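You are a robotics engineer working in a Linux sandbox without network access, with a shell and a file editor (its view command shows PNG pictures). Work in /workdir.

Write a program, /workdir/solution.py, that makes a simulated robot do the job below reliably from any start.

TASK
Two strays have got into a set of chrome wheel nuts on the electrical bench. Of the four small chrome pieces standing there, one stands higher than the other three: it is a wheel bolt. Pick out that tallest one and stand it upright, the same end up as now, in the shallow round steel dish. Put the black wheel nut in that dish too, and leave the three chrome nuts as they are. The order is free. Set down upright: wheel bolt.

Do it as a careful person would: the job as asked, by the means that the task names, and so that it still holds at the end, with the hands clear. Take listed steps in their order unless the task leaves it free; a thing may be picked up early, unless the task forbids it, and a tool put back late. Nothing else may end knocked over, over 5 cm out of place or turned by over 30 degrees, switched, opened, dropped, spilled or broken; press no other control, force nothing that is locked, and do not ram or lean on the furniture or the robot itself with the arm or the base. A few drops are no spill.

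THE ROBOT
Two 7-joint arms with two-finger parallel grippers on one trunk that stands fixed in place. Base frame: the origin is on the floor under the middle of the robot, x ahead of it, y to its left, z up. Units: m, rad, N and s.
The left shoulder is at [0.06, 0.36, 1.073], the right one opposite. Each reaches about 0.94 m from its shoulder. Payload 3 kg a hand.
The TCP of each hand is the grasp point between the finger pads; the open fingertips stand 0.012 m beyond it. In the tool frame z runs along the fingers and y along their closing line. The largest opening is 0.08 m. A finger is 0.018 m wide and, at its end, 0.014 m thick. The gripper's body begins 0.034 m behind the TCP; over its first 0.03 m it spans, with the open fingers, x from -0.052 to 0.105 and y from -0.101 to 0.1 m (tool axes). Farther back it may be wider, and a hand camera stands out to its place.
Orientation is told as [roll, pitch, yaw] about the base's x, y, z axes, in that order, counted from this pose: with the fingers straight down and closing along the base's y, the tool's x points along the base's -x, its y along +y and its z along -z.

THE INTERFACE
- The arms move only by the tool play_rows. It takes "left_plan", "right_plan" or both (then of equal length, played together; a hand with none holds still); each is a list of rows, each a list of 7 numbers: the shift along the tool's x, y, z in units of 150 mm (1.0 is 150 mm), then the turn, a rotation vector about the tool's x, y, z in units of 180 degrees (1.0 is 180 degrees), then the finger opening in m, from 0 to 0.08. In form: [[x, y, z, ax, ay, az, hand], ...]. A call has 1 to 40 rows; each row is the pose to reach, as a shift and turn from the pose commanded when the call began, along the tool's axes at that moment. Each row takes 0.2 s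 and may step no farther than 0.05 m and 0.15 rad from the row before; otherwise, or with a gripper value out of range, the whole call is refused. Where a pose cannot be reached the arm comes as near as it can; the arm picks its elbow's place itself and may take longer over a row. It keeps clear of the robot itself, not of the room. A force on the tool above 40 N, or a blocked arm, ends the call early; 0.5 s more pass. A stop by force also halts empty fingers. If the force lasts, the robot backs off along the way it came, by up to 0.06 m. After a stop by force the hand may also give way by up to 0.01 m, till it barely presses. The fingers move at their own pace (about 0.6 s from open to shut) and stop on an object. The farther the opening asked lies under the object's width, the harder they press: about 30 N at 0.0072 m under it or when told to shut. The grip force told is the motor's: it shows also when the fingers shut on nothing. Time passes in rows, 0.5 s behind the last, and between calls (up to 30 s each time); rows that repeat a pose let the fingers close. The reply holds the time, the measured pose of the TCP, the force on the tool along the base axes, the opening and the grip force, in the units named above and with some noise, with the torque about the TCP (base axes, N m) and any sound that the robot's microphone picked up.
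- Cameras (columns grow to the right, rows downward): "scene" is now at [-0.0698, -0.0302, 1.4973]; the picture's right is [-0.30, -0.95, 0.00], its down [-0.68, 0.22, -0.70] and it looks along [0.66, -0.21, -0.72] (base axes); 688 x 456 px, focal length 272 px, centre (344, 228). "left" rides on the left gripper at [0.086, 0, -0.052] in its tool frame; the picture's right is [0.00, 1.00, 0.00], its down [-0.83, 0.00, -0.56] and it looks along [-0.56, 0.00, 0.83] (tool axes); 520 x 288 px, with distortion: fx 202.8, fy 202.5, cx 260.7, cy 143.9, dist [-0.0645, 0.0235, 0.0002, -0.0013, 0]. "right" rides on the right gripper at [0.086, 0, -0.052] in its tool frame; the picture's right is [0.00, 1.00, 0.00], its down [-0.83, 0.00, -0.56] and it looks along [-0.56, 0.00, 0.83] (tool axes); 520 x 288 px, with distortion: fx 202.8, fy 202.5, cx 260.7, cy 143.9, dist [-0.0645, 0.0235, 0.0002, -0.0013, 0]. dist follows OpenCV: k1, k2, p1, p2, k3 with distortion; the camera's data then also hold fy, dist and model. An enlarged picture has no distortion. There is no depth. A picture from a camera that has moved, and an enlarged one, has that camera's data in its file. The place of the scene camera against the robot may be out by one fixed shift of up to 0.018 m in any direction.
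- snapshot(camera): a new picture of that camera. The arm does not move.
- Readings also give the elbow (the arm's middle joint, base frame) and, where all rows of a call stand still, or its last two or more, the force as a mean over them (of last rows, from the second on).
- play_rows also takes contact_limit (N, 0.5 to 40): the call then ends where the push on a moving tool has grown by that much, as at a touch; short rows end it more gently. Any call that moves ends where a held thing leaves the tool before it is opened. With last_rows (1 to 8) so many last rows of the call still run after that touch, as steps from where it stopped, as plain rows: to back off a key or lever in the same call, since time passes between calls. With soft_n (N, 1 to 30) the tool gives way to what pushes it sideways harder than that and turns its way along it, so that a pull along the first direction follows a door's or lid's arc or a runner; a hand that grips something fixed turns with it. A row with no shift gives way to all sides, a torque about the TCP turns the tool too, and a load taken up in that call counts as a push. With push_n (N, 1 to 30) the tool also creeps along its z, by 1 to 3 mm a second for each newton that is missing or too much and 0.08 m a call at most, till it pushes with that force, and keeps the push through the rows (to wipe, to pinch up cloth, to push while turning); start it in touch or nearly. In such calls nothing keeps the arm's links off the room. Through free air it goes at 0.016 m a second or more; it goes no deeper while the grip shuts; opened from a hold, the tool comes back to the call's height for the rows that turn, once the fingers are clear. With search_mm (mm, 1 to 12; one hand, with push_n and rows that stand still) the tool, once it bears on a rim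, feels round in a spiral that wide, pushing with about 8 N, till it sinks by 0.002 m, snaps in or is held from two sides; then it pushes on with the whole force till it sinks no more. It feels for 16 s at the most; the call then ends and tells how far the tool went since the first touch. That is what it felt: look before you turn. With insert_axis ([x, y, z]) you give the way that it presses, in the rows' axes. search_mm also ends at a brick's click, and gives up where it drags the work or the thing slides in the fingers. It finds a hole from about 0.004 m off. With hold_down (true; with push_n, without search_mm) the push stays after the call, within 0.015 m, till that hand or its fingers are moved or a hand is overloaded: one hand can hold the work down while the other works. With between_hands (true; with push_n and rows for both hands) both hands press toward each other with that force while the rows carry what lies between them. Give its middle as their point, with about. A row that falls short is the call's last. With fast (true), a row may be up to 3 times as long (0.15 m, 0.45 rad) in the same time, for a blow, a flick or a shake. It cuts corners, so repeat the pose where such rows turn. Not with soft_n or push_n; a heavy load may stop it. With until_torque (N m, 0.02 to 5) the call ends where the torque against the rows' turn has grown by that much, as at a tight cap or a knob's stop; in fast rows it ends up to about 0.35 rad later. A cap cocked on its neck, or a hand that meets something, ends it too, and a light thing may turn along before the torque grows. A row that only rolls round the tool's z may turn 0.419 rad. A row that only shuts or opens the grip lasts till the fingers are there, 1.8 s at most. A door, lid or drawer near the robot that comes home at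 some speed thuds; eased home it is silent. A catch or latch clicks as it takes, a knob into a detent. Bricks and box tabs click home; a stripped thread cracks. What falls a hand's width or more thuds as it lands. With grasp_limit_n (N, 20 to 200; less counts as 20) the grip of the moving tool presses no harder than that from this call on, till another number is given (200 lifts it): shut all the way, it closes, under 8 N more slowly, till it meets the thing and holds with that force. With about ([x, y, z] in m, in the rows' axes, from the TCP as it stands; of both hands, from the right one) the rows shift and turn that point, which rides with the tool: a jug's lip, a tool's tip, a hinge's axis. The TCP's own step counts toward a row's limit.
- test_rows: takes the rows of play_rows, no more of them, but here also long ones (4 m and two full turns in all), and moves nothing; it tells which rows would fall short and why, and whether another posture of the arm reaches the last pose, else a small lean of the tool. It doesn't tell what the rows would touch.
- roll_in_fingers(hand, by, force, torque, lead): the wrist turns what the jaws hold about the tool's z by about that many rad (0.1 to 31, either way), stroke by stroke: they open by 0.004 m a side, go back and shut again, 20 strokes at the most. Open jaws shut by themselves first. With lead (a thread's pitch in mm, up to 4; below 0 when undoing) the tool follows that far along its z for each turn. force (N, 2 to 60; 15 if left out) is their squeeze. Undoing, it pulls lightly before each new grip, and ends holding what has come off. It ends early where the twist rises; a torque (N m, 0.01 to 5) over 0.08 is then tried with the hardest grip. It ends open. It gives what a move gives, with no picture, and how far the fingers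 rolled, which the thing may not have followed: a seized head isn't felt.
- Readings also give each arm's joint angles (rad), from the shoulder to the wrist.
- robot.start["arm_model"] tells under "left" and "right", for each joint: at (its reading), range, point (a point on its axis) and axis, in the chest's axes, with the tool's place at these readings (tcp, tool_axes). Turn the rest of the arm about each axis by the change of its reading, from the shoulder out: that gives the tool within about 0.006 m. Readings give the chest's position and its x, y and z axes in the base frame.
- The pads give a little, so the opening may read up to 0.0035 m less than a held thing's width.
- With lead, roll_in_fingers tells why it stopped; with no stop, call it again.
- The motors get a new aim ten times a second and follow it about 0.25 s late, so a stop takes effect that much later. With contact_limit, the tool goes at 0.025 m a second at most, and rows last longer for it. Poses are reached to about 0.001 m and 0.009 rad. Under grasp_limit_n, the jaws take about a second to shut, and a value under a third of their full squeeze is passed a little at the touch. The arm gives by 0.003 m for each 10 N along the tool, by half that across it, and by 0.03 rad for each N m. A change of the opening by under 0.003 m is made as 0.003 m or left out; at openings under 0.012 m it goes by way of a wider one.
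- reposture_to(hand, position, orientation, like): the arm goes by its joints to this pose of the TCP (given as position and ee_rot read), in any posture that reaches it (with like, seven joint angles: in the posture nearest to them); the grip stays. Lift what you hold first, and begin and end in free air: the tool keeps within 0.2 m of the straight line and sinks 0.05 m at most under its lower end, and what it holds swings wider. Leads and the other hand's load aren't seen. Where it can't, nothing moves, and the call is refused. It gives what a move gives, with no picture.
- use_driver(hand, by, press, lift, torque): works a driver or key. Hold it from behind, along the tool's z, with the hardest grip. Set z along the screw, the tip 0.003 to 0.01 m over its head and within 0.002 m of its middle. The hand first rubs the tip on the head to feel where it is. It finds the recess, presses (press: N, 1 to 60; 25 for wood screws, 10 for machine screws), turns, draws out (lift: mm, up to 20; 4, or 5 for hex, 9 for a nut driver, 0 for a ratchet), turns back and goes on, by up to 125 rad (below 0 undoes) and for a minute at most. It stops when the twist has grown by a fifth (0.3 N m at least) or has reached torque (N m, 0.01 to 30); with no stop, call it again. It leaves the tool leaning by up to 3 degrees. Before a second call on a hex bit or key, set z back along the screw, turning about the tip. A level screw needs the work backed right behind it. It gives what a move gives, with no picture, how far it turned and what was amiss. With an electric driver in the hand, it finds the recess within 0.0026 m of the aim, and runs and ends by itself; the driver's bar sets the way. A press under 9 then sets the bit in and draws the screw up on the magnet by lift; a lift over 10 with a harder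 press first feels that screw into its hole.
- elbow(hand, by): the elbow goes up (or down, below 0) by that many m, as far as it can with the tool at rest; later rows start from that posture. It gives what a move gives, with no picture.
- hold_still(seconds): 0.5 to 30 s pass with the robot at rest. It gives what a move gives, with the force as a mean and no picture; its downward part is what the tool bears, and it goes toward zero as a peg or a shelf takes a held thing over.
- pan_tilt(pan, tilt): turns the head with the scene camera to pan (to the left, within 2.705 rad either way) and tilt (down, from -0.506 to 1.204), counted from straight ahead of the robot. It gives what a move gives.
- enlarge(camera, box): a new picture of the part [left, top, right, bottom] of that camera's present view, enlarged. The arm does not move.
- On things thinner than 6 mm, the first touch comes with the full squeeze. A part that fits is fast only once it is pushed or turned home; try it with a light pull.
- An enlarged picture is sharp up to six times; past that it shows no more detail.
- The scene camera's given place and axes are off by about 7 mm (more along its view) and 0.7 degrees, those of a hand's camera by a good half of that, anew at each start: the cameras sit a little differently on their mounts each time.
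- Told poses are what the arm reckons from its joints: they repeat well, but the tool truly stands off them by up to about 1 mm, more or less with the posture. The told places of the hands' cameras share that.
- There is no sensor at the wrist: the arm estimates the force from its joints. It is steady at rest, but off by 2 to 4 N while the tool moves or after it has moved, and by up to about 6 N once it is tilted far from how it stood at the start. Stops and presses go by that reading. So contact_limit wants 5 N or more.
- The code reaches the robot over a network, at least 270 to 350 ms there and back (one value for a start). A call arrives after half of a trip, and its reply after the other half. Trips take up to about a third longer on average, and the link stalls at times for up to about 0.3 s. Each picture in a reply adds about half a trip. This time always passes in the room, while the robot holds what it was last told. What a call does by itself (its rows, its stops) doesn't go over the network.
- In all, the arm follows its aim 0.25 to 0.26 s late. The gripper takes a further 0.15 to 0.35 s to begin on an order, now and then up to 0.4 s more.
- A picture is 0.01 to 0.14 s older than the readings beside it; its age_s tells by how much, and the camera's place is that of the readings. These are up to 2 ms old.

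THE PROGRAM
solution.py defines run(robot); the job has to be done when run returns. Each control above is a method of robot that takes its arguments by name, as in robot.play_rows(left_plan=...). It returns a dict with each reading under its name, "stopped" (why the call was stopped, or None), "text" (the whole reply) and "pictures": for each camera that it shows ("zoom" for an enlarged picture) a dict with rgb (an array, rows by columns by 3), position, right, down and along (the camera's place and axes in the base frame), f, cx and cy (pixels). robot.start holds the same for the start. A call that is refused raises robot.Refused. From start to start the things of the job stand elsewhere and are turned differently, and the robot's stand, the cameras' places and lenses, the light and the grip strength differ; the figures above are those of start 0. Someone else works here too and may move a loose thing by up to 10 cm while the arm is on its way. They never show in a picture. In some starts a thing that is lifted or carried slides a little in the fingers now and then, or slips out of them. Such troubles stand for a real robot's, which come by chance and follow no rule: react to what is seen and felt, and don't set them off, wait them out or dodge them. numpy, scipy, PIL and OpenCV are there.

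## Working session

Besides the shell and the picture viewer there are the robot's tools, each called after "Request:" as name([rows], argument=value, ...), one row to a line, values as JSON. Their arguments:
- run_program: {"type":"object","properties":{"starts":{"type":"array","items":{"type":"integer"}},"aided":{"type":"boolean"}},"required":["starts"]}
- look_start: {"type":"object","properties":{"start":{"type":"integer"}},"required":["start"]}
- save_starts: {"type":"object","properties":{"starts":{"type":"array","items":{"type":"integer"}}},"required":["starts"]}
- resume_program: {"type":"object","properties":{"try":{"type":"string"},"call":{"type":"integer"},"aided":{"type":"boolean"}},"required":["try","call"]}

Start 0 reads:
clock: 0.0
left_position: [0.6325, 0.1841, 1.1952]
left_ee_rot: [0.0, 0.0, 0.0]
left_wrist_force: [0.0, 0.0, 0.0]
left_wrist_torque: [0.0, 0.0, 0.0]
left_finger_gap: 0.0801
left_finger_force: 0.1
left_joint angles: [0.223, 0.117, 0.08, 1.602, -0.009, 1.422, 0.304]
left_elbow: [0.1739, 0.3269, 1.3771]
right_position: [0.5234, -0.2827, 1.1387]
right_ee_rot: [0.0, 0.0, 0.0]
right_wrist_force: [0.0, 0.0, 0.0]
right_wrist_torque: [0.0, 0.0, 0.0]
right_finger_gap: 0.0801
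right_finger_force: 0.0
right_joint angles: [0.079, -0.278, 0.079, 2.197, 0.023, 1.222, 0.147]
right_elbow: [0.0521, -0.3542, 1.399]
chest position: [0.0, 0.0001, 1.0729]
chest axes: [[1.0, 0.0, 0.0], [0.0, 1.0, 0.0], [0.0, 0.0, 1.0]]
head pan, tilt: [-0.311, 0.798]
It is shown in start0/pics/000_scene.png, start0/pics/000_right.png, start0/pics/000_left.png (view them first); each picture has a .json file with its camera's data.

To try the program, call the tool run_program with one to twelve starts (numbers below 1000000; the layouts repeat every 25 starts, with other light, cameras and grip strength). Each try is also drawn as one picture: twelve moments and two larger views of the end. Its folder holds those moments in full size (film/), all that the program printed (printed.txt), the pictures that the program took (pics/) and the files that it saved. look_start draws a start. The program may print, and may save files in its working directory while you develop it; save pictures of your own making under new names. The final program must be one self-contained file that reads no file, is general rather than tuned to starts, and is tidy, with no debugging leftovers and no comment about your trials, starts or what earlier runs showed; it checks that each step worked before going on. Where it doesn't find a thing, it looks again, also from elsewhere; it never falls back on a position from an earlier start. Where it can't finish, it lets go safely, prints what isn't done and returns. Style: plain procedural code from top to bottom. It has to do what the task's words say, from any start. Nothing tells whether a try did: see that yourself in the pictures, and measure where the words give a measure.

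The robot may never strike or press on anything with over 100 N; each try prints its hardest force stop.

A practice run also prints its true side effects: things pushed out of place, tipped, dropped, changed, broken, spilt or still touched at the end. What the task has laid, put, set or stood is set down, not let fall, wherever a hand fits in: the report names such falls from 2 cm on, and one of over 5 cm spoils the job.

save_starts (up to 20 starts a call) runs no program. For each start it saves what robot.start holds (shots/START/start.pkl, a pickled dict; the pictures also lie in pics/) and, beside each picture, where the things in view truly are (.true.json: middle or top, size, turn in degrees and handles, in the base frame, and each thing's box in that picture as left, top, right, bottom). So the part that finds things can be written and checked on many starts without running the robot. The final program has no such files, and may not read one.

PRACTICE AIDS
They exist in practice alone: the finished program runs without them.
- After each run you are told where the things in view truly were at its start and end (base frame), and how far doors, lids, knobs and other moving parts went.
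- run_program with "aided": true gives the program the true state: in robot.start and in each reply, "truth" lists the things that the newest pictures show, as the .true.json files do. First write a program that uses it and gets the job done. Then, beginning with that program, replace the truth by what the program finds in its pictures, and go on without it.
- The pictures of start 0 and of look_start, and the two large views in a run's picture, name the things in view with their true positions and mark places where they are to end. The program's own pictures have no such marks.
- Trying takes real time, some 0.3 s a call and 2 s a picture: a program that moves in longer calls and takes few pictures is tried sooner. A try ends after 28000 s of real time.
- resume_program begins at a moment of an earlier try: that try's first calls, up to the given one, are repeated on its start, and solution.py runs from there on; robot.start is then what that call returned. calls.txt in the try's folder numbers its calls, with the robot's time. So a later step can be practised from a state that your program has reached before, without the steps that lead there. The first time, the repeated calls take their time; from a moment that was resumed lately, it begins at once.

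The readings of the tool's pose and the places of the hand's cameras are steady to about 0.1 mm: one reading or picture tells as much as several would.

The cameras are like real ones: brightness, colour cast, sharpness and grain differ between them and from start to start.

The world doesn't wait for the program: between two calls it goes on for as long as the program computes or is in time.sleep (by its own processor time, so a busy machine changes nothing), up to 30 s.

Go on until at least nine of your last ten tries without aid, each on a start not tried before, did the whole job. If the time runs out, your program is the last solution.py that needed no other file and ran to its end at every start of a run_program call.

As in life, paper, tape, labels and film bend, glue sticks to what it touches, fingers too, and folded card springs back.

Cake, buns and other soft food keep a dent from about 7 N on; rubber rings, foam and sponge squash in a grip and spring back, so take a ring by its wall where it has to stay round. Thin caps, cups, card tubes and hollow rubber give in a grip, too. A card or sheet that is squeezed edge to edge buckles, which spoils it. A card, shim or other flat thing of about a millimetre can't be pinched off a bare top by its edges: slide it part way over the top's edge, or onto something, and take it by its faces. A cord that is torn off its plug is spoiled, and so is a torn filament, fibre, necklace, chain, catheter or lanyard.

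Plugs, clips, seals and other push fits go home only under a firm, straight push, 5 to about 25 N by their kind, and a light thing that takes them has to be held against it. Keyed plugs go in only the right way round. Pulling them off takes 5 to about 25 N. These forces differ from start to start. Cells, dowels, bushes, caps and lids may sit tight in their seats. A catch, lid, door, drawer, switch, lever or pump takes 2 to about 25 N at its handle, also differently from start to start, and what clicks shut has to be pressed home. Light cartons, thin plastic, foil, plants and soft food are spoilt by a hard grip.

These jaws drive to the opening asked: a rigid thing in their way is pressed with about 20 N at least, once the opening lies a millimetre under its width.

```bash
cd /workdir; ls -laR . | head -50; for f in start0/pics/*.json; do echo $f; cat $f; echo; done; nproc; free -g; python3 -c "import cv2, scipy, numpy; print(cv2.__version__, scipy.__version__, numpy.__version__)"; pip list 2>/dev/null
```

```text
.:
total 16
drwxr-xr-x  4 agent agent 4096 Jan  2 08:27 .
drwxr-xr-x 22 root  root  4096 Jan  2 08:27 ..
drwxr-xr-x  2 agent agent 4096 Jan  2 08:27 pics
drwxr-xr-x  3 agent agent 4096 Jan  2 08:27 start0

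./pics:
total 8
drwxr-xr-x 2 agent agent 4096 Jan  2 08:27 .
drwxr-xr-x 4 agent agent 4096 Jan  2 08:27 ..

./start0:
total 12
drwxr-xr-x 3 agent agent 4096 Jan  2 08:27 .
drwxr-xr-x 4 agent agent 4096 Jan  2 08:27 ..
drwxr-xr-x 2 agent agent 4096 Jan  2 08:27 pics

./start0/pics:
total 940
drwxr-xr-x 2 agent agent   4096 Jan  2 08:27 .
drwxr-xr-x 3 agent agent   4096 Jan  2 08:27 ..
-rw-r--r-- 1 agent agent    275 Jan  1  1970 000_left.json
-rw-r--r-- 1 agent agent 254882 Jan  1  1970 000_left.png
-rw-r--r-- 1 agent agent    277 Jan  1  1970 000_right.json
-rw-r--r-- 1 agent agent 257106 Jan  1  1970 000_right.png
-rw-r--r-- 1 agent agent    200 Jan  1  1970 000_scene.json
-rw-r--r-- 1 agent agent 423584 Jan  1  1970 000_scene.png
start0/pics/000_left.json
{"position": [0.5458, 0.1833, 1.2477], "right": [0.0011, 1.0, -0.0003], "down": [0.8272, -0.0007, 0.5618], "along": [0.5618, -0.001, -0.8272], "f": 202.8, "cx": 260.7, "cy": 143.9, "fy": 202.5, "dist": [-0.0645, 0.0235, 0.0002, -0.0013, 0], "model": "radial", "age_s": 0.111}
start0/pics/000_right.json
{"position": [0.4368, -0.2832, 1.1915], "right": [0.0005, 1.0, -0.0002], "down": [0.8278, -0.0003, 0.5611], "along": [0.5611, -0.0004, -0.8278], "f": 202.8, "cx": 260.7, "cy": 143.9, "fy": 202.5, "dist": [-0.0645, 0.0235, 0.0002, -0.0013, 0], "model": "radial", "age_s": 0.143}
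start0/pics/000_scene.json
{"position": [-0.0698, -0.0302, 1.4973], "right": [-0.305, -0.9524, 0.0], "down": [-0.6818, 0.2183, -0.6982], "along": [0.6649, -0.2129, -0.7159], "f": 272.3, "cx": 344.0, "cy": 228.0, "age_s": 0.132}
2
               total        used        free      shared  buff/cache   available
Mem:               3           0           3           0           0           3
Swap:              0           0           0
4.12.0 1.16.1 2.3.5
```

View /workdir/start0/pics/000_scene.png

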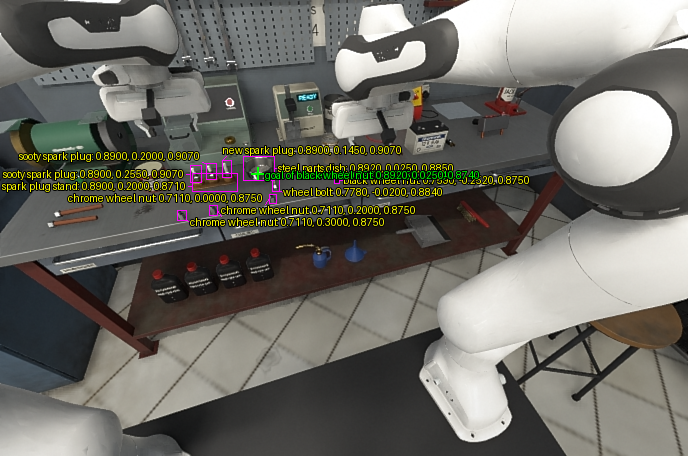

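View /workdir/start0/pics/000_right.png

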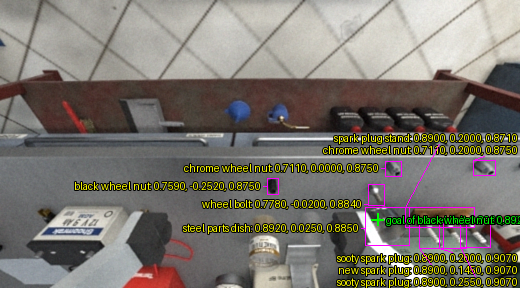

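View /workdir/start0/pics/000_left.png

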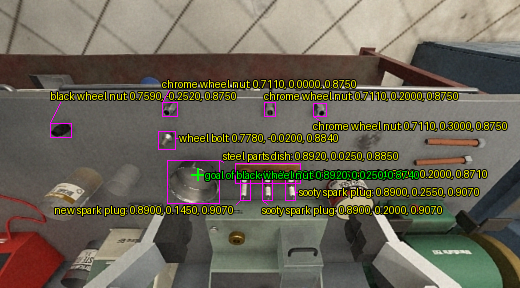

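Request:
save_starts(starts=[0,1,2,3,4,5,6,7,8,9,10,11,12,13,14])

```text
shots/0: start.pkl, pics/000_scene.true.json, pics/000_right.true.json, pics/000_left.true.json
shots/1: start.pkl, pics/000_scene.true.json, pics/000_right.true.json, pics/000_left.true.json
shots/2: start.pkl, pics/000_scene.true.json, pics/000_right.true.json, pics/000_left.true.json
shots/3: start.pkl, pics/000_scene.true.json, pics/000_right.true.json, pics/000_left.true.json
shots/4: start.pkl, pics/000_scene.true.json, pics/000_right.true.json, pics/000_left.true.json
shots/5: start.pkl, pics/000_scene.true.json, pics/000_right.true.json, pics/000_left.true.json
shots/6: start.pkl, pics/000_scene.true.json, pics/000_right.true.json, pics/000_left.true.json
shots/7: start.pkl, pics/000_scene.true.json, pics/000_right.true.json, pics/000_left.true.json
shots/8: start.pkl, pics/000_scene.true.json, pics/000_right.true.json, pics/000_left.true.json
shots/9: start.pkl, pics/000_scene.true.json, pics/000_right.true.json, pics/000_left.true.json
shots/10: start.pkl, pics/000_scene.true.json, pics/000_right.true.json, pics/000_left.true.json
shots/11: start.pkl, pics/000_scene.true.json, pics/000_right.true.json, pics/000_left.true.json
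shots/12: start.pkl, pics/000_scene.true.json, pics/000_right.true.json, pics/000_left.true.json
shots/13: start.pkl, pics/000_scene.true.json, pics/000_right.true.json, pics/000_left.true.json
shots/14: start.pkl, pics/000_scene.true.json, pics/000_right.true.json, pics/000_left.true.json
```

```bash
cd /workdir; ls -R shots/0; cat shots/0/pics/000_scene.true.json; echo; python3 -c "
import pickle
d=pickle.load(open('shots/0/start.pkl','rb'))
for k,v in d.items():
    if k=='pictures':
        for c,p in v.items(): print(c,{a:(b.shape if a=='rgb' else b) for a,b in p.items()})
    else: print(k,repr(v))
"
```

```text
shots/0:
pics
start.pkl

shots/0/pics:
000_left.json
000_left.png
000_left.true.json
000_right.json
000_right.png
000_right.true.json
000_scene.json
000_scene.png
000_scene.true.json
{"time_s": 0.0, "things": [{"name": "wheel bolt", "centre": [0.778, -0.02, 0.884], "size": [0.02, 0.017, 0.048], "yaw": 172.0, "tilt": 0, "foot_top_z": [0.86, 0.908], "box": [272, 178, 279, 191]}, {"name": "top dish", "top": [0.892, 0.025, 0.874], "size": [0.074, 0.074], "yaw": -1.0}, {"name": "black wheel nut", "centre": [0.759, -0.252, 0.875], "size": [0.022, 0.019, 0.03], "yaw": 100.0, "tilt": 0, "foot_top_z": [0.86, 0.89], "box": [334, 174, 339, 183]}, {"name": "chrome wheel nut", "centre": [0.711, 0.2, 0.875], "size": [0.022, 0.019, 0.03], "yaw": 0.0, "tilt": 0, "foot_top_z": [0.86, 0.89], "box": [209, 205, 217, 215]}, {"name": "chrome wheel nut", "centre": [0.711, 0.3, 0.875], "size": [0.022, 0.019, 0.03], "yaw": 0.0, "tilt": 0, "foot_top_z": [0.86, 0.89], "box": [177, 210, 186, 220]}, {"name": "chrome wheel nut", "centre": [0.711, 0.0, 0.875], "size": [0.022, 0.019, 0.03], "yaw": 0.0, "tilt": 0, "foot_top_z": [0.86, 0.89], "box": [269, 194, 276, 203]}, {"name": "sooty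 spark plug", "centre": [0.89, 0.2, 0.907], "size": [0.023, 0.02, 0.082], "yaw": 0.0, "tilt": 0, "foot_top_z": [0.866, 0.948], "box": [206, 163, 216, 179]}, {"name": "new spark plug", "centre": [0.89, 0.145, 0.907], "size": [0.023, 0.02, 0.082], "yaw": 0.0, "tilt": 0, "foot_top_z": [0.866, 0.948], "box": [222, 160, 231, 177]}, {"name": "sooty spark plug", "centre": [0.89, 0.255, 0.907], "size": [0.023, 0.02, 0.082], "yaw": 0.0, "tilt": 0, "foot_top_z": [0.866, 0.948], "box": [190, 165, 201, 182]}, {"name": "spark plug stand", "centre": [0.89, 0.2, 0.871], "size": [0.16, 0.06, 0.022], "yaw": -90.0, "tilt": 0, "foot_top_z": [0.86, 0.882], "box": [192, 173, 237, 191]}, {"name": "steel parts dish", "centre": [0.892, 0.025, 0.885], "size": [0.12, 0.117, 0.05], "yaw": -1.0, "tilt": 0, "foot_top_z": [0.86, 0.91], "box": [243, 156, 274, 180]}]}
stopped None
text 'clock: 0.0\nleft_position: [0.6325, 0.1841, 1.1952]\nleft_ee_rot: [0.0, 0.0, 0.0]\nleft_wrist_force: [0.0, 0.0, 0.0]\nleft_wrist_torque: [0.0, 0.0, 0.0]\nleft_finger_gap: 0.0801\nleft_finger_force: 0.1\nleft_joint angles: [0.223, 0.117, 0.08, 1.602, -0.009, 1.422, 0.304]\nleft_elbow: [0.1739, 0.3269, 1.3771]\nright_position: [0.5234, -0.2827, 1.1387]\nright_ee_rot: [0.0, 0.0, 0.0]\nright_wrist_force: [0.0, 0.0, 0.0]\nright_wrist_torque: [0.0, 0.0, 0.0]\nright_finger_gap: 0.0801\nright_finger_force: 0.0\nright_joint angles: [0.079, -0.278, 0.079, 2.197, 0.023, 1.222, 0.147]\nright_elbow: [0.0521, -0.3542, 1.399]\nchest position: [0.0, 0.0001, 1.0729]\nchest axes: [[1.0, 0.0, 0.0], [0.0, 1.0, 0.0], [0.0, 0.0, 1.0]]\nhead pan, tilt: [-0.311, 0.798]'
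clock 0.0
left_position [0.6325, 0.1841, 1.1952]
left_ee_rot [0.0, 0.0, 0.0]
left_wrist_force [0.0, 0.0, 0.0]
left_wrist_torque [0.0, 0.0, 0.0]
left_finger_gap 0.0801
left_finger_force 0.1
left_joint angles [0.223, 0.117, 0.08, 1.602, -0.009, 1.422, 0.304]
left_elbow [0.1739, 0.3269, 1.3771]
right_position [0.5234, -0.2827, 1.1387]
right_ee_rot [0.0, 0.0, 0.0]
right_wrist_force [0.0, 0.0, 0.0]
right_wrist_torque [0.0, 0.0, 0.0]
right_finger_gap 0.0801
right_finger_force 0.0
right_joint angles [0.079, -0.278, 0.079, 2.197, 0.023, 1.222, 0.147]
right_elbow [0.0521, -0.3542, 1.399]
chest position [0.0, 0.0001, 1.0729]
chest axes [[1.0, 0.0, 0.0], [0.0, 1.0, 0.0], [0.0, 0.0, 1.0]]
head pan, tilt [-0.311, 0.798]
scene {'position': array([-0.0698, -0.0302,  1.4973]), 'right': array([-0.305 , -0.9524,  0.    ]), 'down': array([-0.6818,  0.2183, -0.6982]), 'along': array([ 0.6649, -0.2129, -0.7159]), 'f': 272.3, 'cx': 344.0, 'cy': 228.0, 'age_s': 0.132, 'rgb': (456, 688, 3)}
right {'position': array([ 0.4368, -0.2832,  1.1915]), 'right': array([ 5.e-04,  1.e+00, -2.e-04]), 'down': array([ 8.278e-01, -3.000e-04,  5.611e-01]), 'along': array([ 5.611e-01, -4.000e-04, -8.278e-01]), 'f': 202.8, 'cx': 260.7, 'cy': 143.9, 'fy': 202.5, 'dist': array([-0.0645,  0.0235,  0.0002, -0.0013,  0.    ]), 'model': 'radial', 'age_s': 0.143, 'rgb': (288, 520, 3)}
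left {'position': array([0.5458, 0.1833, 1.2477]), 'right': array([ 1.1e-03,  1.0e+00, -3.0e-04]), 'down': array([ 8.272e-01, -7.000e-04,  5.618e-01]), 'along': array([ 0.5618, -0.001 , -0.8272]), 'f': 202.8, 'cx': 260.7, 'cy': 143.9, 'fy': 202.5, 'dist': array([-0.0645,  0.0235,  0.0002, -0.0013,  0.    ]), 'model': 'radial', 'age_s': 0.111, 'rgb': (288, 520, 3)}
arm_model {'left': {'at': [0.22288, 0.11729, 0.08029, 1.60204, -0.00942, 1.42175, 0.30369], 'range': [[-2.86234, 2.86234], [-1.72788, 1.72788], [-2.86234, 2.86234], [0.10472, 3.03687], [-2.86234, 2.86234], [-0.57596, 3.12414], [-3.64774, 2.07694]], 'point': [[0.06, 0.36, 0.0], [0.06, 0.36, 0.0], [0.0961, 0.3518, 0.3138], [0.1742, 0.3273, 0.3042], [0.5485, 0.2107, 0.3292], [0.5485, 0.2107, 0.3292], [0.6325, 0.1843, 0.2222]], 'axis': [[0.0, 0.0, -1.0], [0.2211, 0.9753, 0.0], [-0.1141, 0.0259, -0.9931], [0.2981, 0.9545, -0.0094], [-0.9437, 0.2961, 0.1475], [0.2994, 0.9541, -0.0002], [-0.0009, 0.0004, 1.0]], 'slides': [False, False, False, False, False, False, False], 'tcp': [0.6326, 0.1843, 0.1222], 'tool_axes': [[-1.0, 0.0004, -0.0009], [0.0004, 1.0, -0.0004], [0.0009, -0.0004, -1.0]]}, 'right': {'at': [0.07871, -0.27786, 0.07854, 2.19702, 0.02269, 1.22156, 0.14608], 'range': [[-2.86234, 2.86234], [-1.72788, 1.72788], [-2.86234, 2.86234], [0.10472, 3.03687], [-2.86234, 2.86234], [-0.57596, 3.12414], [-3.64774, 2.07694]], 'point': [[0.06, -0.36, 0.0], [0.06, -0.36, 0.0], [-0.0264, -0.3668, 0.3039], [0.0519, -0.3541, 0.3264], [0.4365, -0.2955, 0.2726], [0.4365, -0.2955, 0.2726], [0.5236, -0.2827, 0.1656]], 'axis': [[0.0, 0.0, 1.0], [-0.0787, 0.9969, 0.0], [-0.2734, -0.0216, 0.9617], [-0.1536, 0.9879, -0.0215], [0.9296, 0.1371, -0.3421], [-0.146, 0.9893, -0.0002], [0.0, -0.0002, -1.0]], 'slides': [False, False, False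, False, False, False, False], 'tcp': [0.5236, -0.2827, 0.0656], 'tool_axes': [[-1.0, -0.0004, 0.0], [-0.0004, 1.0, -0.0002], [0.0, -0.0002, -1.0]]}}
```

```bash
cd /workdir; cat > /tmp/sum.py <<'E'
import json,pickle,sys,glob,os
for s in sorted(int(x) for x in os.listdir('shots')):
    d=pickle.load(open(f'shots/{s}/start.pkl','rb'))
    print('==',s,d['left_position'],d['left_ee_rot'],d['right_position'],d['right_ee_rot'],d['head pan, tilt'],d['chest position'],d['pictures']['scene']['position'],d['pictures']['scene']['f'], d['pictures']['left']['f'])
    seen={}
    for c in ['scene','left','right']:
        for t in json.load(open(f'shots/{s}/pics/000_{c}.true.json'))['things']:
            k=(t['name'],tuple(t.get('centre',t.get('top'))))
            seen.setdefault(k,[t,''])[1]+=c[0]
    for k,(t,c) in sorted(seen.items()):
        print('   ',k,t['size'],t['yaw'],t.get('foot_top_z'),c)
E
python3 /tmp/sum.py
```

```text
== 0 [0.6325, 0.1841, 1.1952] [0.0, 0.0, 0.0] [0.5234, -0.2827, 1.1387] [0.0, 0.0, 0.0] [-0.311, 0.798] [0.0, 0.0001, 1.0729] [-0.0698 -0.0302  1.4973] 272.3 202.8
    ('black wheel nut', (0.759, -0.252, 0.875)) [0.022, 0.019, 0.03] 100.0 [0.86, 0.89] slr
    ('chrome wheel nut', (0.711, 0.0, 0.875)) [0.022, 0.019, 0.03] 0.0 [0.86, 0.89] slr
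    ('chrome wheel nut', (0.711, 0.2, 0.875)) [0.022, 0.019, 0.03] 0.0 [0.86, 0.89] slr
    ('chrome wheel nut', (0.711, 0.3, 0.875)) [0.022, 0.019, 0.03] 0.0 [0.86, 0.89] slr
    ('new spark plug', (0.89, 0.145, 0.907)) [0.023, 0.02, 0.082] 0.0 [0.866, 0.948] slr
    ('sooty spark plug', (0.89, 0.2, 0.907)) [0.023, 0.02, 0.082] 0.0 [0.866, 0.948] slr
    ('sooty spark plug', (0.89, 0.255, 0.907)) [0.023, 0.02, 0.082] 0.0 [0.866, 0.948] slr
    ('spark plug stand', (0.89, 0.2, 0.871)) [0.16, 0.06, 0.022] -90.0 [0.86, 0.882] slr
    ('steel parts dish', (0.892, 0.025, 0.885)) [0.12, 0.117, 0.05] -1.0 [0.86, 0.91] slr
    ('top dish', (0.892, 0.025, 0.874)) [0.074, 0.074] -1.0 None slr
    ('wheel bolt', (0.778, -0.02, 0.884)) [0.02, 0.017, 0.048] 172.0 [0.86, 0.908] slr
== 1 [0.6388, 0.1522, 1.2119] [0.0, 0.0, 0.0] [0.5598, -0.3015, 1.1306] [0.0, 0.0, 0.0] [0.155, 0.724] [0.0, 0.0001, 1.073] [-0.0617  0.016   1.5047] 288.7 202.8
    ('black wheel nut', (0.72, -0.328, 0.875)) [0.022, 0.019, 0.03] 143.0 [0.86, 0.89] slr
    ('brake fluid sample jar', (0.91, -0.32, 0.915)) [0.07, 0.07, 0.11] -90.0 [0.86, 0.97] slr
    ('chrome wheel nut', (0.713, -0.05, 0.875)) [0.022, 0.019, 0.03] 0.0 [0.86, 0.89] slr
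    ('chrome wheel nut', (0.713, 0.15, 0.875)) [0.022, 0.019, 0.03] 0.0 [0.86, 0.89] slr
    ('chrome wheel nut', (0.713, 0.25, 0.875)) [0.022, 0.019, 0.03] 0.0 [0.86, 0.89] slr
    ('new spark plug', (0.89, 0.095, 0.907)) [0.023, 0.02, 0.082] 0.0 [0.866, 0.948] slr
    ('sample cup', (0.89, -0.2, 0.89)) [0.052, 0.052, 0.06] 0.0 [0.86, 0.92] slr
    ('sooty spark plug', (0.89, 0.15, 0.907)) [0.023, 0.02, 0.082] 0.0 [0.866, 0.948] slr
    ('sooty spark plug', (0.89, 0.205, 0.907)) [0.023, 0.02, 0.082] 0.0 [0.866, 0.948] slr
    ('spark plug stand', (0.89, 0.15, 0.871)) [0.16, 0.06, 0.022] -90.0 [0.86, 0.882] slr
    ('steel parts dish', (0.753, -0.17, 0.885)) [0.12, 0.117, 0.05] -148.0 [0.86, 0.91] slr
    ('top dish', (0.753, -0.17, 0.874)) [0.074, 0.074] -148.0 None slr
    ('wheel bolt', (0.729, 0.293, 0.884)) [0.02, 0.017, 0.048] -117.0 [0.86, 0.908] slr
== 2 [0.5858, 0.2878, 1.1519] [0.0, 0.0, -0.002] [0.466, -0.2226, 1.1918] [0.0, 0.0, 0.0] [-0.278, 0.71] [0.0001, -0.0001, 1.073] [-0.0636 -0.0287  1.5063] 277.3 202.8
    ('black wheel nut', (0.736, -0.1, 0.875)) [0.022, 0.019, 0.03] 0.0 [0.86, 0.89] slr
    ('chrome wheel nut', (0.677, 0.0, 0.875)) [0.022, 0.019, 0.03] 0.0 [0.86, 0.89] slr
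    ('chrome wheel nut', (0.677, 0.2, 0.875)) [0.022, 0.019, 0.03] 0.0 [0.86, 0.89] slr
    ('chrome wheel nut', (0.677, 0.3, 0.875)) [0.022, 0.019, 0.03] 0.0 [0.86, 0.89] slr
    ('degreaser dab can', (0.89, 0.41, 0.897)) [0.1, 0.098, 0.074] -90.0 [0.86, 0.934] slr
    ('new spark plug', (0.84, 0.145, 0.907)) [0.023, 0.02, 0.082] 0.0 [0.866, 0.948] slr
    ('sooty spark plug', (0.84, 0.2, 0.907)) [0.023, 0.02, 0.082] 0.0 [0.866, 0.948] slr
    ('sooty spark plug', (0.84, 0.255, 0.907)) [0.023, 0.02, 0.082] 0.0 [0.866, 0.948] slr
    ('spark plug stand', (0.84, 0.2, 0.871)) [0.16, 0.06, 0.022] -90.0 [0.86, 0.882] slr
    ('steel parts dish', (0.77, 0.015, 0.885)) [0.12, 0.117, 0.05] 92.0 [0.86, 0.91] slr
    ('top dish', (0.77, 0.015, 0.874)) [0.074, 0.074] 92.0 None slr
    ('wheel bolt', (0.77, 0.198, 0.884)) [0.02, 0.017, 0.048] 113.0 [0.86, 0.908] slr
== 3 [0.6381, 0.2602, 1.1267] [0.0, 0.0, 0.0] [0.5848, -0.3226, 1.1371] [0.0, 0.0, 0.0] [-0.267, 0.703] [-0.0001, -0.0001, 1.073] [-0.0629 -0.0277  1.5069] 274.6 202.8
    ('black wheel nut', (0.683, -0.303, 0.875)) [0.022, 0.019, 0.03] -19.0 [0.86, 0.89] slrTraceback (most recent call last):
  File "/tmp/sum.py", line 11, in <module>
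    print('   ',k,t['size'],t['yaw'],t.get('foot_top_z'),c)
                  ~^^^^^^^^
KeyError: 'size'
```

```bash
cd /workdir; mkdir -p view; python3 -c "
from PIL import Image
for g,ss in enumerate([range(0,6),range(6,12),range(12,15)]):
    W=Image.new('RGB',(688*2,456*3))
    for i,s in enumerate(ss):
        W.paste(Image.open(f'shots/{s}/pics/000_scene.png'),((i%2)*688,(i//2)*456))
    W.save(f'view/sc{g}.png')
"
```

```text
(no output)
```

```bash
cd /workdir; sed -i "s/t\['size'\],t\['yaw'\]/t.get('size',t),t.get('yaw')/" /tmp/sum.py; python3 /tmp/sum.py | grep -v "spark plug'" | grep -v "top dish"
```

```text
== 0 [0.6325, 0.1841, 1.1952] [0.0, 0.0, 0.0] [0.5234, -0.2827, 1.1387] [0.0, 0.0, 0.0] [-0.311, 0.798] [0.0, 0.0001, 1.0729] [-0.0698 -0.0302  1.4973] 272.3 202.8
    ('black wheel nut', (0.759, -0.252, 0.875)) [0.022, 0.019, 0.03] 100.0 [0.86, 0.89] slr
    ('chrome wheel nut', (0.711, 0.0, 0.875)) [0.022, 0.019, 0.03] 0.0 [0.86, 0.89] slr
    ('chrome wheel nut', (0.711, 0.2, 0.875)) [0.022, 0.019, 0.03] 0.0 [0.86, 0.89] slr
    ('chrome wheel nut', (0.711, 0.3, 0.875)) [0.022, 0.019, 0.03] 0.0 [0.86, 0.89] slr
    ('spark plug stand', (0.89, 0.2, 0.871)) [0.16, 0.06, 0.022] -90.0 [0.86, 0.882] slr
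    ('steel parts dish', (0.892, 0.025, 0.885)) [0.12, 0.117, 0.05] -1.0 [0.86, 0.91] slr
    ('wheel bolt', (0.778, -0.02, 0.884)) [0.02, 0.017, 0.048] 172.0 [0.86, 0.908] slr
== 1 [0.6388, 0.1522, 1.2119] [0.0, 0.0, 0.0] [0.5598, -0.3015, 1.1306] [0.0, 0.0, 0.0] [0.155, 0.724] [0.0, 0.0001, 1.073] [-0.0617  0.016   1.5047] 288.7 202.8
    ('black wheel nut', (0.72, -0.328, 0.875)) [0.022, 0.019, 0.03] 143.0 [0.86, 0.89] slr
    ('brake fluid sample jar', (0.91, -0.32, 0.915)) [0.07, 0.07, 0.11] -90.0 [0.86, 0.97] slr
    ('chrome wheel nut', (0.713, -0.05, 0.875)) [0.022, 0.019, 0.03] 0.0 [0.86, 0.89] slr
    ('chrome wheel nut', (0.713, 0.15, 0.875)) [0.022, 0.019, 0.03] 0.0 [0.86, 0.89] slr
    ('chrome wheel nut', (0.713, 0.25, 0.875)) [0.022, 0.019, 0.03] 0.0 [0.86, 0.89] slr
    ('sample cup', (0.89, -0.2, 0.89)) [0.052, 0.052, 0.06] 0.0 [0.86, 0.92] slr
    ('spark plug stand', (0.89, 0.15, 0.871)) [0.16, 0.06, 0.022] -90.0 [0.86, 0.882] slr
    ('steel parts dish', (0.753, -0.17, 0.885)) [0.12, 0.117, 0.05] -148.0 [0.86, 0.91] slr
    ('wheel bolt', (0.729, 0.293, 0.884)) [0.02, 0.017, 0.048] -117.0 [0.86, 0.908] slr
== 2 [0.5858, 0.2878, 1.1519] [0.0, 0.0, -0.002] [0.466, -0.2226, 1.1918] [0.0, 0.0, 0.0] [-0.278, 0.71] [0.0001, -0.0001, 1.073] [-0.0636 -0.0287  1.5063] 277.3 202.8
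    ('black wheel nut', (0.736, -0.1, 0.875)) [0.022, 0.019, 0.03] 0.0 [0.86, 0.89] slr
    ('chrome wheel nut', (0.677, 0.0, 0.875)) [0.022, 0.019, 0.03] 0.0 [0.86, 0.89] slr
    ('chrome wheel nut', (0.677, 0.2, 0.875)) [0.022, 0.019, 0.03] 0.0 [0.86, 0.89] slr
    ('chrome wheel nut', (0.677, 0.3, 0.875)) [0.022, 0.019, 0.03] 0.0 [0.86, 0.89] slr
    ('degreaser dab can', (0.89, 0.41, 0.897)) [0.1, 0.098, 0.074] -90.0 [0.86, 0.934] slr
    ('spark plug stand', (0.84, 0.2, 0.871)) [0.16, 0.06, 0.022] -90.0 [0.86, 0.882] slr
    ('steel parts dish', (0.77, 0.015, 0.885)) [0.12, 0.117, 0.05] 92.0 [0.86, 0.91] slr
    ('wheel bolt', (0.77, 0.198, 0.884)) [0.02, 0.017, 0.048] 113.0 [0.86, 0.908] slr
== 3 [0.6381, 0.2602, 1.1267] [0.0, 0.0, 0.0] [0.5848, -0.3226, 1.1371] [0.0, 0.0, 0.0] [-0.267, 0.703] [-0.0001, -0.0001, 1.073] [-0.0629 -0.0277  1.5069] 274.6 202.8
    ('black wheel nut', (0.683, -0.303, 0.875)) [0.022, 0.019, 0.03] -19.0 [0.86, 0.89] slr
    ('blast guard', (0.959, 0.28, 0.997)) {'name': 'blast guard', 'centre': [0.959, 0.28, 0.997], 'handles': [[0.887, 0.28, 1.01]], 'moves': 'turns', 'axis': [0.0, 1.0, 0.0], 'pivot': [1.038, 0.28, 1.034], 'now': -0.0, 'shut_open': [0.0, 100.0], 'box': [174, 152, 212, 195]} None None slr
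    ('brake fluid sample jar', (0.81, -0.27, 0.915)) [0.07, 0.07, 0.11] -90.0 [0.86, 0.97] slr
    ('chrome wheel nut', (0.699, 0.0, 0.875)) [0.022, 0.019, 0.03] 0.0 [0.86, 0.89] slr
    ('chrome wheel nut', (0.699, 0.2, 0.875)) [0.022, 0.019, 0.03] 0.0 [0.86, 0.89] slr
    ('chrome wheel nut', (0.699, 0.3, 0.875)) [0.022, 0.019, 0.03] 0.0 [0.86, 0.89] slr
    ('degreaser dab can', (0.84, 0.41, 0.897)) [0.1, 0.098, 0.074] -90.0 [0.86, 0.934] slr
    ('fluid tester probe', (0.98, -0.15, 1.042)) {'name': 'fluid tester probe', 'centre': [0.98, -0.15, 1.042], 'handles': [[0.965, -0.15, 1.045]], 'moves': 'slides', 'axis': [0.0, 0.0, -1.0], 'now': 0.0, 'shut_open': [0.0, 0.07], 'box': [299, 136, 312, 165]} None None slr
    ('red charger clip', (0.785, -0.57, 0.871)) [0.022, 0.022, 0.05] -90.0 [0.86, 0.882] slr
    ('sample cup', (0.79, -0.15, 0.89)) [0.052, 0.052, 0.06] 0.0 [0.86, 0.92] slr
    ('spark plug stand', (0.79, 0.2, 0.871)) [0.16, 0.06, 0.022] -90.0 [0.86, 0.882] slr
    ('wheel bolt', (0.764, 0.062, 0.884)) [0.02, 0.017, 0.048] -74.0 [0.86, 0.908] slr
== 4 [0.4913, 0.3143, 1.2289] [0.0, 0.0, 0.0] [0.5634, -0.1601, 1.2306] [0.0, 0.0, 0.0] [-0.051, 0.764] [0.0001, -0.0, 1.0729] [-0.063  -0.0051  1.5006] 334.8 202.8
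    ('black wheel nut', (0.763, 0.122, 0.875)) [0.022, 0.019, 0.03] -175.0 [0.86, 0.89] slr
    ('chrome wheel nut', (0.7, 0.0, 0.875)) [0.022, 0.019, 0.03] 0.0 [0.86, 0.89] slr
    ('chrome wheel nut', (0.7, 0.2, 0.875)) [0.022, 0.019, 0.03] 0.0 [0.86, 0.89] slr
    ('chrome wheel nut', (0.7, 0.3, 0.875)) [0.022, 0.019, 0.03] 0.0 [0.86, 0.89] slr
    ('wheel bolt', (0.76, 0.273, 0.884)) [0.02, 0.017, 0.048] -48.0 [0.86, 0.908] slr
== 5 [0.5726, 0.1061, 1.2129] [0.0, 0.0, 0.0] [0.5238, -0.2616, 1.1232] [0.0, 0.0, 0.0] [0.106, 0.682] [-0.0, -0.0002, 1.0731] [-0.0587  0.0112  1.5092] 256.6 202.8
    ('black wheel nut', (0.612, -0.297, 0.875)) [0.022, 0.019, 0.03] 144.0 [0.86, 0.89] slr
    ('brake fluid sample jar', (0.81, -0.27, 0.915)) [0.07, 0.07, 0.11] -90.0 [0.86, 0.97] slr
    ('chrome wheel nut', (0.67, -0.03, 0.875)) [0.022, 0.019, 0.03] 0.0 [0.86, 0.89] slr
    ('chrome wheel nut', (0.67, 0.17, 0.875)) [0.022, 0.019, 0.03] 0.0 [0.86, 0.89] slr
    ('chrome wheel nut', (0.67, 0.27, 0.875)) [0.022, 0.019, 0.03] 0.0 [0.86, 0.89] slr
    ('sample cup', (0.79, -0.15, 0.89)) [0.052, 0.052, 0.06] 0.0 [0.86, 0.92] slr
    ('spark plug stand', (0.79, 0.2, 0.871)) [0.16, 0.06, 0.022] -90.0 [0.86, 0.882] slr
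    ('steel parts dish', (0.763, -0.037, 0.885)) [0.12, 0.117, 0.05] -4.0 [0.86, 0.91] slr
    ('wheel bolt', (0.644, -0.071, 0.884)) [0.02, 0.017, 0.048] 150.0 [0.86, 0.908] slr
== 6 [0.4712, 0.2874, 1.1492] [0.0, 0.0, 0.0] [0.6493, -0.1961, 1.1601] [0.0, 0.0, 0.0] [-0.01, 0.431] [-0.0001, 0.0001, 1.0729] [-4.8000e-02 -1.3000e-03  1.5372e+00] 310.1 202.8
    ('black wheel nut', (0.796, -0.045, 0.875)) [0.022, 0.019, 0.03] 168.0 [0.86, 0.89] slr
    ('brake fluid sample jar', (0.91, -0.22, 0.915)) [0.07, 0.07, 0.11] -90.0 [0.86, 0.97] slr
    ('chrome wheel nut', (0.77, 0.092, 0.875)) [0.022, 0.019, 0.03] 0.0 [0.86, 0.89] slr
    ('chrome wheel nut', (0.77, 0.292, 0.875)) [0.022, 0.019, 0.03] 0.0 [0.86, 0.89] slr
    ('chrome wheel nut', (0.77, 0.392, 0.875)) [0.022, 0.019, 0.03] 0.0 [0.86, 0.89] slr
    ('sample cup', (0.89, -0.1, 0.89)) [0.052, 0.052, 0.06] 0.0 [0.86, 0.92] slr
    ('wheel bolt', (0.811, 0.227, 0.884)) [0.02, 0.017, 0.048] -38.0 [0.86, 0.908] slr
== 7 [0.5023, 0.2598, 1.1985] [0.0, 0.0, -0.002] [0.5464, -0.2149, 1.2299] [0.0, 0.002, 0.002] [0.243, 0.686] [-0.0001, 0.0, 1.073] [-0.0614  0.0254  1.5088] 331.5 202.8
    ('black wheel nut', (0.672, -0.115, 0.875)) [0.022, 0.019, 0.03] 164.0 [0.86, 0.89] slr
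    ('brake fluid sample jar', (0.81, -0.27, 0.915)) [0.07, 0.07, 0.11] -90.0 [0.86, 0.97] slr
    ('chrome wheel nut', (0.67, 0.047, 0.875)) [0.022, 0.019, 0.03] 0.0 [0.86, 0.89] slr
    ('chrome wheel nut', (0.67, 0.247, 0.875)) [0.022, 0.019, 0.03] 0.0 [0.86, 0.89] slr
    ('chrome wheel nut', (0.67, 0.347, 0.875)) [0.022, 0.019, 0.03] 0.0 [0.86, 0.89] slr
    ('sample cup', (0.79, -0.15, 0.89)) [0.052, 0.052, 0.06] 0.0 [0.86, 0.92] slr
    ('spark plug stand', (0.79, 0.2, 0.871)) [0.16, 0.06, 0.022] -90.0 [0.86, 0.882] slr
    ('wheel bolt', (0.647, 0.118, 0.884)) [0.02, 0.017, 0.048] -166.0 [0.86, 0.908] slr
== 8 [0.5013, 0.1971, 1.1919] [0.002, 0.0, 0.0] [0.5626, -0.3276, 1.1565] [-0.001, 0.0, 0.002] [0.129, 0.787] [0.0, -0.0001, 1.0728] [-0.0652  0.0128  1.4982] 351.5 202.8
    ('black wheel nut', (0.693, -0.171, 0.875)) [0.022, 0.019, 0.03] -177.0 [0.86, 0.89] slr
    ('brake fluid sample jar', (0.81, -0.27, 0.915)) [0.07, 0.07, 0.11] -90.0 [0.86, 0.97] slr
    ('chrome wheel nut', (0.67, -0.052, 0.875)) [0.022, 0.019, 0.03] 0.0 [0.86, 0.89] slr
    ('chrome wheel nut', (0.67, 0.148, 0.875)) [0.022, 0.019, 0.03] 0.0 [0.86, 0.89] slr
    ('chrome wheel nut', (0.67, 0.248, 0.875)) [0.022, 0.019, 0.03] 0.0 [0.86, 0.89] slr
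    ('red charger clip', (0.785, -0.57, 0.871)) [0.022, 0.022, 0.05] -90.0 [0.86, 0.882] slr
    ('sample cup', (0.79, -0.15, 0.89)) [0.052, 0.052, 0.06] 0.0 [0.86, 0.92] slr
    ('spark plug stand', (0.79, 0.2, 0.871)) [0.16, 0.06, 0.022] -90.0 [0.86, 0.882] slr
    ('wheel bolt', (0.697, 0.042, 0.884)) [0.02, 0.017, 0.048] 25.0 [0.86, 0.908] slr
== 9 [0.5172, 0.2179, 1.2181] [0.0, 0.0, 0.0] [0.6047, -0.2357, 1.1697] [0.0, 0.0, 0.0] [-0.023, 0.761] [-0.0001, 0.0, 1.073] [-0.0627 -0.0023  1.5009] 354.3 202.8
    ('black wheel nut', (0.692, -0.224, 0.875)) [0.022, 0.019, 0.03] 156.0 [0.86, 0.89] slr
    ('brake fluid sample jar', (0.86, -0.32, 0.915)) [0.07, 0.07, 0.11] -90.0 [0.86, 0.97] slr
    ('chrome wheel nut', (0.653, -0.05, 0.875)) [0.022, 0.019, 0.03] 0.0 [0.86, 0.89] slr
    ('chrome wheel nut', (0.653, 0.15, 0.875)) [0.022, 0.019, 0.03] 0.0 [0.86, 0.89] slr
    ('chrome wheel nut', (0.653, 0.25, 0.875)) [0.022, 0.019, 0.03] 0.0 [0.86, 0.89] slr
    ('fluid tester probe', (1.03, -0.2, 1.042)) {'name': 'fluid tester probe', 'centre': [1.03, -0.2, 1.042], 'handles': [[1.015, -0.2, 1.045]], 'moves': 'slides', 'axis': [0.0, 0.0, -1.0], 'now': 0.0, 'shut_open': [0.0, 0.07], 'box': [387, 87, 402, 123]} None None slr
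    ('sample cup', (0.84, -0.2, 0.89)) [0.052, 0.052, 0.06] 0.0 [0.86, 0.92] slr
    ('steel parts dish', (0.822, -0.019, 0.885)) [0.12, 0.117, 0.05] 174.0 [0.86, 0.91] slr
    ('wheel bolt', (0.68, 0.211, 0.884)) [0.02, 0.017, 0.048] 90.0 [0.86, 0.908] slr
== 10 [0.4836, 0.2354, 1.1788] [0.0, 0.0, 0.0] [0.6252, -0.2725, 1.1762] [0.0, 0.0, 0.0] [0.307, 0.578] [0.0, -0.0, 1.0732] [-0.0583  0.0336  1.5205] 335.6 202.8
    ('black wheel nut', (0.613, -0.086, 0.875)) [0.022, 0.019, 0.03] -157.0 [0.86, 0.89] slr
    ('brake fluid sample jar', (0.81, -0.32, 0.915)) [0.07, 0.07, 0.11] -90.0 [0.86, 0.97] slr
    ('chrome wheel nut', (0.67, -0.024, 0.875)) [0.022, 0.019, 0.03] 0.0 [0.86, 0.89] slr
    ('chrome wheel nut', (0.67, 0.176, 0.875)) [0.022, 0.019, 0.03] 0.0 [0.86, 0.89] slr
    ('chrome wheel nut', (0.67, 0.276, 0.875)) [0.022, 0.019, 0.03] 0.0 [0.86, 0.89] slr
    ('fluid tester probe', (0.98, -0.2, 1.042)) {'name': 'fluid tester probe', 'centre': [0.98, -0.2, 1.042], 'handles': [[0.965, -0.2, 1.045]], 'moves': 'slides', 'axis': [0.0, 0.0, -1.0], 'now': 0.0, 'shut_open': [0.0, 0.07], 'box': [514, 178, 532, 214]} None None slr
    ('sample cup', (0.79, -0.2, 0.89)) [0.052, 0.052, 0.06] 0.0 [0.86, 0.92] slr
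    ('spark plug stand', (0.79, 0.15, 0.871)) [0.16, 0.06, 0.022] -90.0 [0.86, 0.882] slr
    ('steel parts dish', (0.799, -0.059, 0.885)) [0.12, 0.117, 0.05] 172.0 [0.86, 0.91] slr
    ('wheel bolt', (0.652, 0.108, 0.884)) [0.02, 0.017, 0.048] 140.0 [0.86, 0.908] slr
== 11 [0.4626, 0.2364, 1.1335] [0.0, 0.0, -0.002] [0.6, -0.1745, 1.1605] [0.0, 0.0, 0.0] [0.044, 0.77] [-0.0, -0.0001, 1.073] [-0.0633  0.0044  1.5001] 335.1 202.8
    ('black wheel nut', (0.684, -0.133, 0.875)) [0.022, 0.019, 0.03] 131.0 [0.86, 0.89] slr
    ('brake fluid sample jar', (0.81, -0.22, 0.915)) [0.07, 0.07, 0.11] -90.0 [0.86, 0.97] slr
    ('chrome wheel nut', (0.621, 0.05, 0.875)) [0.022, 0.019, 0.03] 0.0 [0.86, 0.89] slr
    ('chrome wheel nut', (0.621, 0.25, 0.875)) [0.022, 0.019, 0.03] 0.0 [0.86, 0.89] slr
    ('chrome wheel nut', (0.621, 0.35, 0.875)) [0.022, 0.019, 0.03] 0.0 [0.86, 0.89] slr
    ('fluid tester probe', (0.98, -0.1, 1.042)) {'name': 'fluid tester probe', 'centre': [0.98, -0.1, 1.042], 'handles': [[0.965, -0.1, 1.045]], 'moves': 'slides', 'axis': [0.0, 0.0, -1.0], 'now': 0.0, 'shut_open': [0.0, 0.07], 'box': [379, 88, 393, 125]} None None slr
    ('sample cup', (0.79, -0.1, 0.89)) [0.052, 0.052, 0.06] 0.0 [0.86, 0.92] slr
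    ('spark plug stand', (0.79, 0.25, 0.871)) [0.16, 0.06, 0.022] -90.0 [0.86, 0.882] slr
    ('steel parts dish', (0.867, 0.024, 0.885)) [0.12, 0.117, 0.05] -84.0 [0.86, 0.91] slr
    ('wheel bolt', (0.687, 0.246, 0.884)) [0.02, 0.017, 0.048] -6.0 [0.86, 0.908] slr
== 12 [0.4523, 0.2745, 1.2071] [0.0, 0.0, 0.002] [0.5661, -0.1396, 1.1611] [0.0, 0.0, 0.0] [0.127, 0.639] [0.0002, -0.0001, 1.073] [-0.0567  0.0138  1.5138] 327.9 202.8
    ('black wheel nut', (0.624, -0.103, 0.875)) [0.022, 0.019, 0.03] -97.0 [0.86, 0.89] slr
    ('brake fluid sample jar', (0.81, -0.22, 0.915)) [0.07, 0.07, 0.11] -90.0 [0.86, 0.97] slr
    ('chrome wheel nut', (0.619, 0.05, 0.875)) [0.022, 0.019, 0.03] 0.0 [0.86, 0.89] slr
    ('chrome wheel nut', (0.619, 0.25, 0.875)) [0.022, 0.019, 0.03] 0.0 [0.86, 0.89] slr
    ('chrome wheel nut', (0.619, 0.35, 0.875)) [0.022, 0.019, 0.03] 0.0 [0.86, 0.89] slr
    ('fluid tester probe', (0.98, -0.1, 1.042)) {'name': 'fluid tester probe', 'centre': [0.98, -0.1, 1.042], 'handles': [[0.965, -0.1, 1.045]], 'moves': 'slides', 'axis': [0.0, 0.0, -1.0], 'now': 0.0, 'shut_open': [0.0, 0.07]} None None slr
    ('sample cup', (0.79, -0.1, 0.89)) [0.052, 0.052, 0.06] 0.0 [0.86, 0.92] slr
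    ('steel parts dish', (0.829, 0.041, 0.885)) [0.12, 0.117, 0.05] 130.0 [0.86, 0.91] slr
    ('wheel bolt', (0.607, 0.383, 0.884)) [0.02, 0.017, 0.048] -167.0 [0.86, 0.908] slr
== 13 [0.5472, 0.0818, 1.2216] [-0.002, 0.0, 0.0] [0.4718, -0.2772, 1.2277] [0.0, 0.0, 0.0] [-0.147, 0.473] [-0.0, 0.0, 1.0728] [-0.0504 -0.0168  1.5324] 298.4 202.8
    ('black wheel nut', (0.62, -0.296, 0.875)) [0.022, 0.019, 0.03] 153.0 [0.86, 0.89] slr
    ('chrome wheel nut', (0.613, -0.05, 0.875)) [0.022, 0.019, 0.03] 0.0 [0.86, 0.89] slr
    ('chrome wheel nut', (0.613, 0.15, 0.875)) [0.022, 0.019, 0.03] 0.0 [0.86, 0.89] slr
    ('chrome wheel nut', (0.613, 0.25, 0.875)) [0.022, 0.019, 0.03] 0.0 [0.86, 0.89] slr
    ('spark plug stand', (0.79, 0.15, 0.871)) [0.16, 0.06, 0.022] -90.0 [0.86, 0.882] slr
    ('wheel bolt', (0.614, -0.122, 0.884)) [0.02, 0.017, 0.048] 47.0 [0.86, 0.908] slr
== 14 [0.5906, 0.1979, 1.1643] [0.0, 0.0, 0.0] [0.5666, -0.2072, 1.2214] [0.0, -0.002, 0.002] [-0.077, 0.796] [-0.0001, 0.0001, 1.0732] [-0.0652 -0.0076  1.4974] 348.4 202.8
    ('black wheel nut', (0.631, -0.074, 0.875)) [0.022, 0.019, 0.03] 34.0 [0.86, 0.89] slr
    ('blast guard', (0.959, 0.28, 0.997)) {'name': 'blast guard', 'centre': [0.959, 0.28, 0.997], 'handles': [[0.887, 0.28, 1.01]], 'moves': 'turns', 'axis': [0.0, 1.0, 0.0], 'pivot': [1.038, 0.28, 1.034], 'now': -0.0, 'shut_open': [0.0, 100.0], 'box': [199, 95, 242, 132]} None None slr
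    ('brake fluid sample jar', (0.81, -0.27, 0.915)) [0.07, 0.07, 0.11] -90.0 [0.86, 0.97] slr
    ('chrome wheel nut', (0.67, 0.029, 0.875)) [0.022, 0.019, 0.03] 0.0 [0.86, 0.89] slr
    ('chrome wheel nut', (0.67, 0.229, 0.875)) [0.022, 0.019, 0.03] 0.0 [0.86, 0.89] slr
    ('chrome wheel nut', (0.67, 0.329, 0.875)) [0.022, 0.019, 0.03] 0.0 [0.86, 0.89] slr
    ('degreaser dab can', (0.84, 0.41, 0.897)) [0.1, 0.098, 0.074] -90.0 [0.86, 0.934] slr
    ('sample cup', (0.79, -0.15, 0.89)) [0.052, 0.052, 0.06] 0.0 [0.86, 0.92] slr
    ('spark plug stand', (0.79, 0.2, 0.871)) [0.16, 0.06, 0.022] -90.0 [0.86, 0.882] slr
    ('steel parts dish', (0.839, -0.033, 0.885)) [0.12, 0.117, 0.05] 99.0 [0.86, 0.91] slr
    ('wheel bolt', (0.748, 0.031, 0.884)) [0.02, 0.017, 0.048] 85.0 [0.86, 0.908] slr
```

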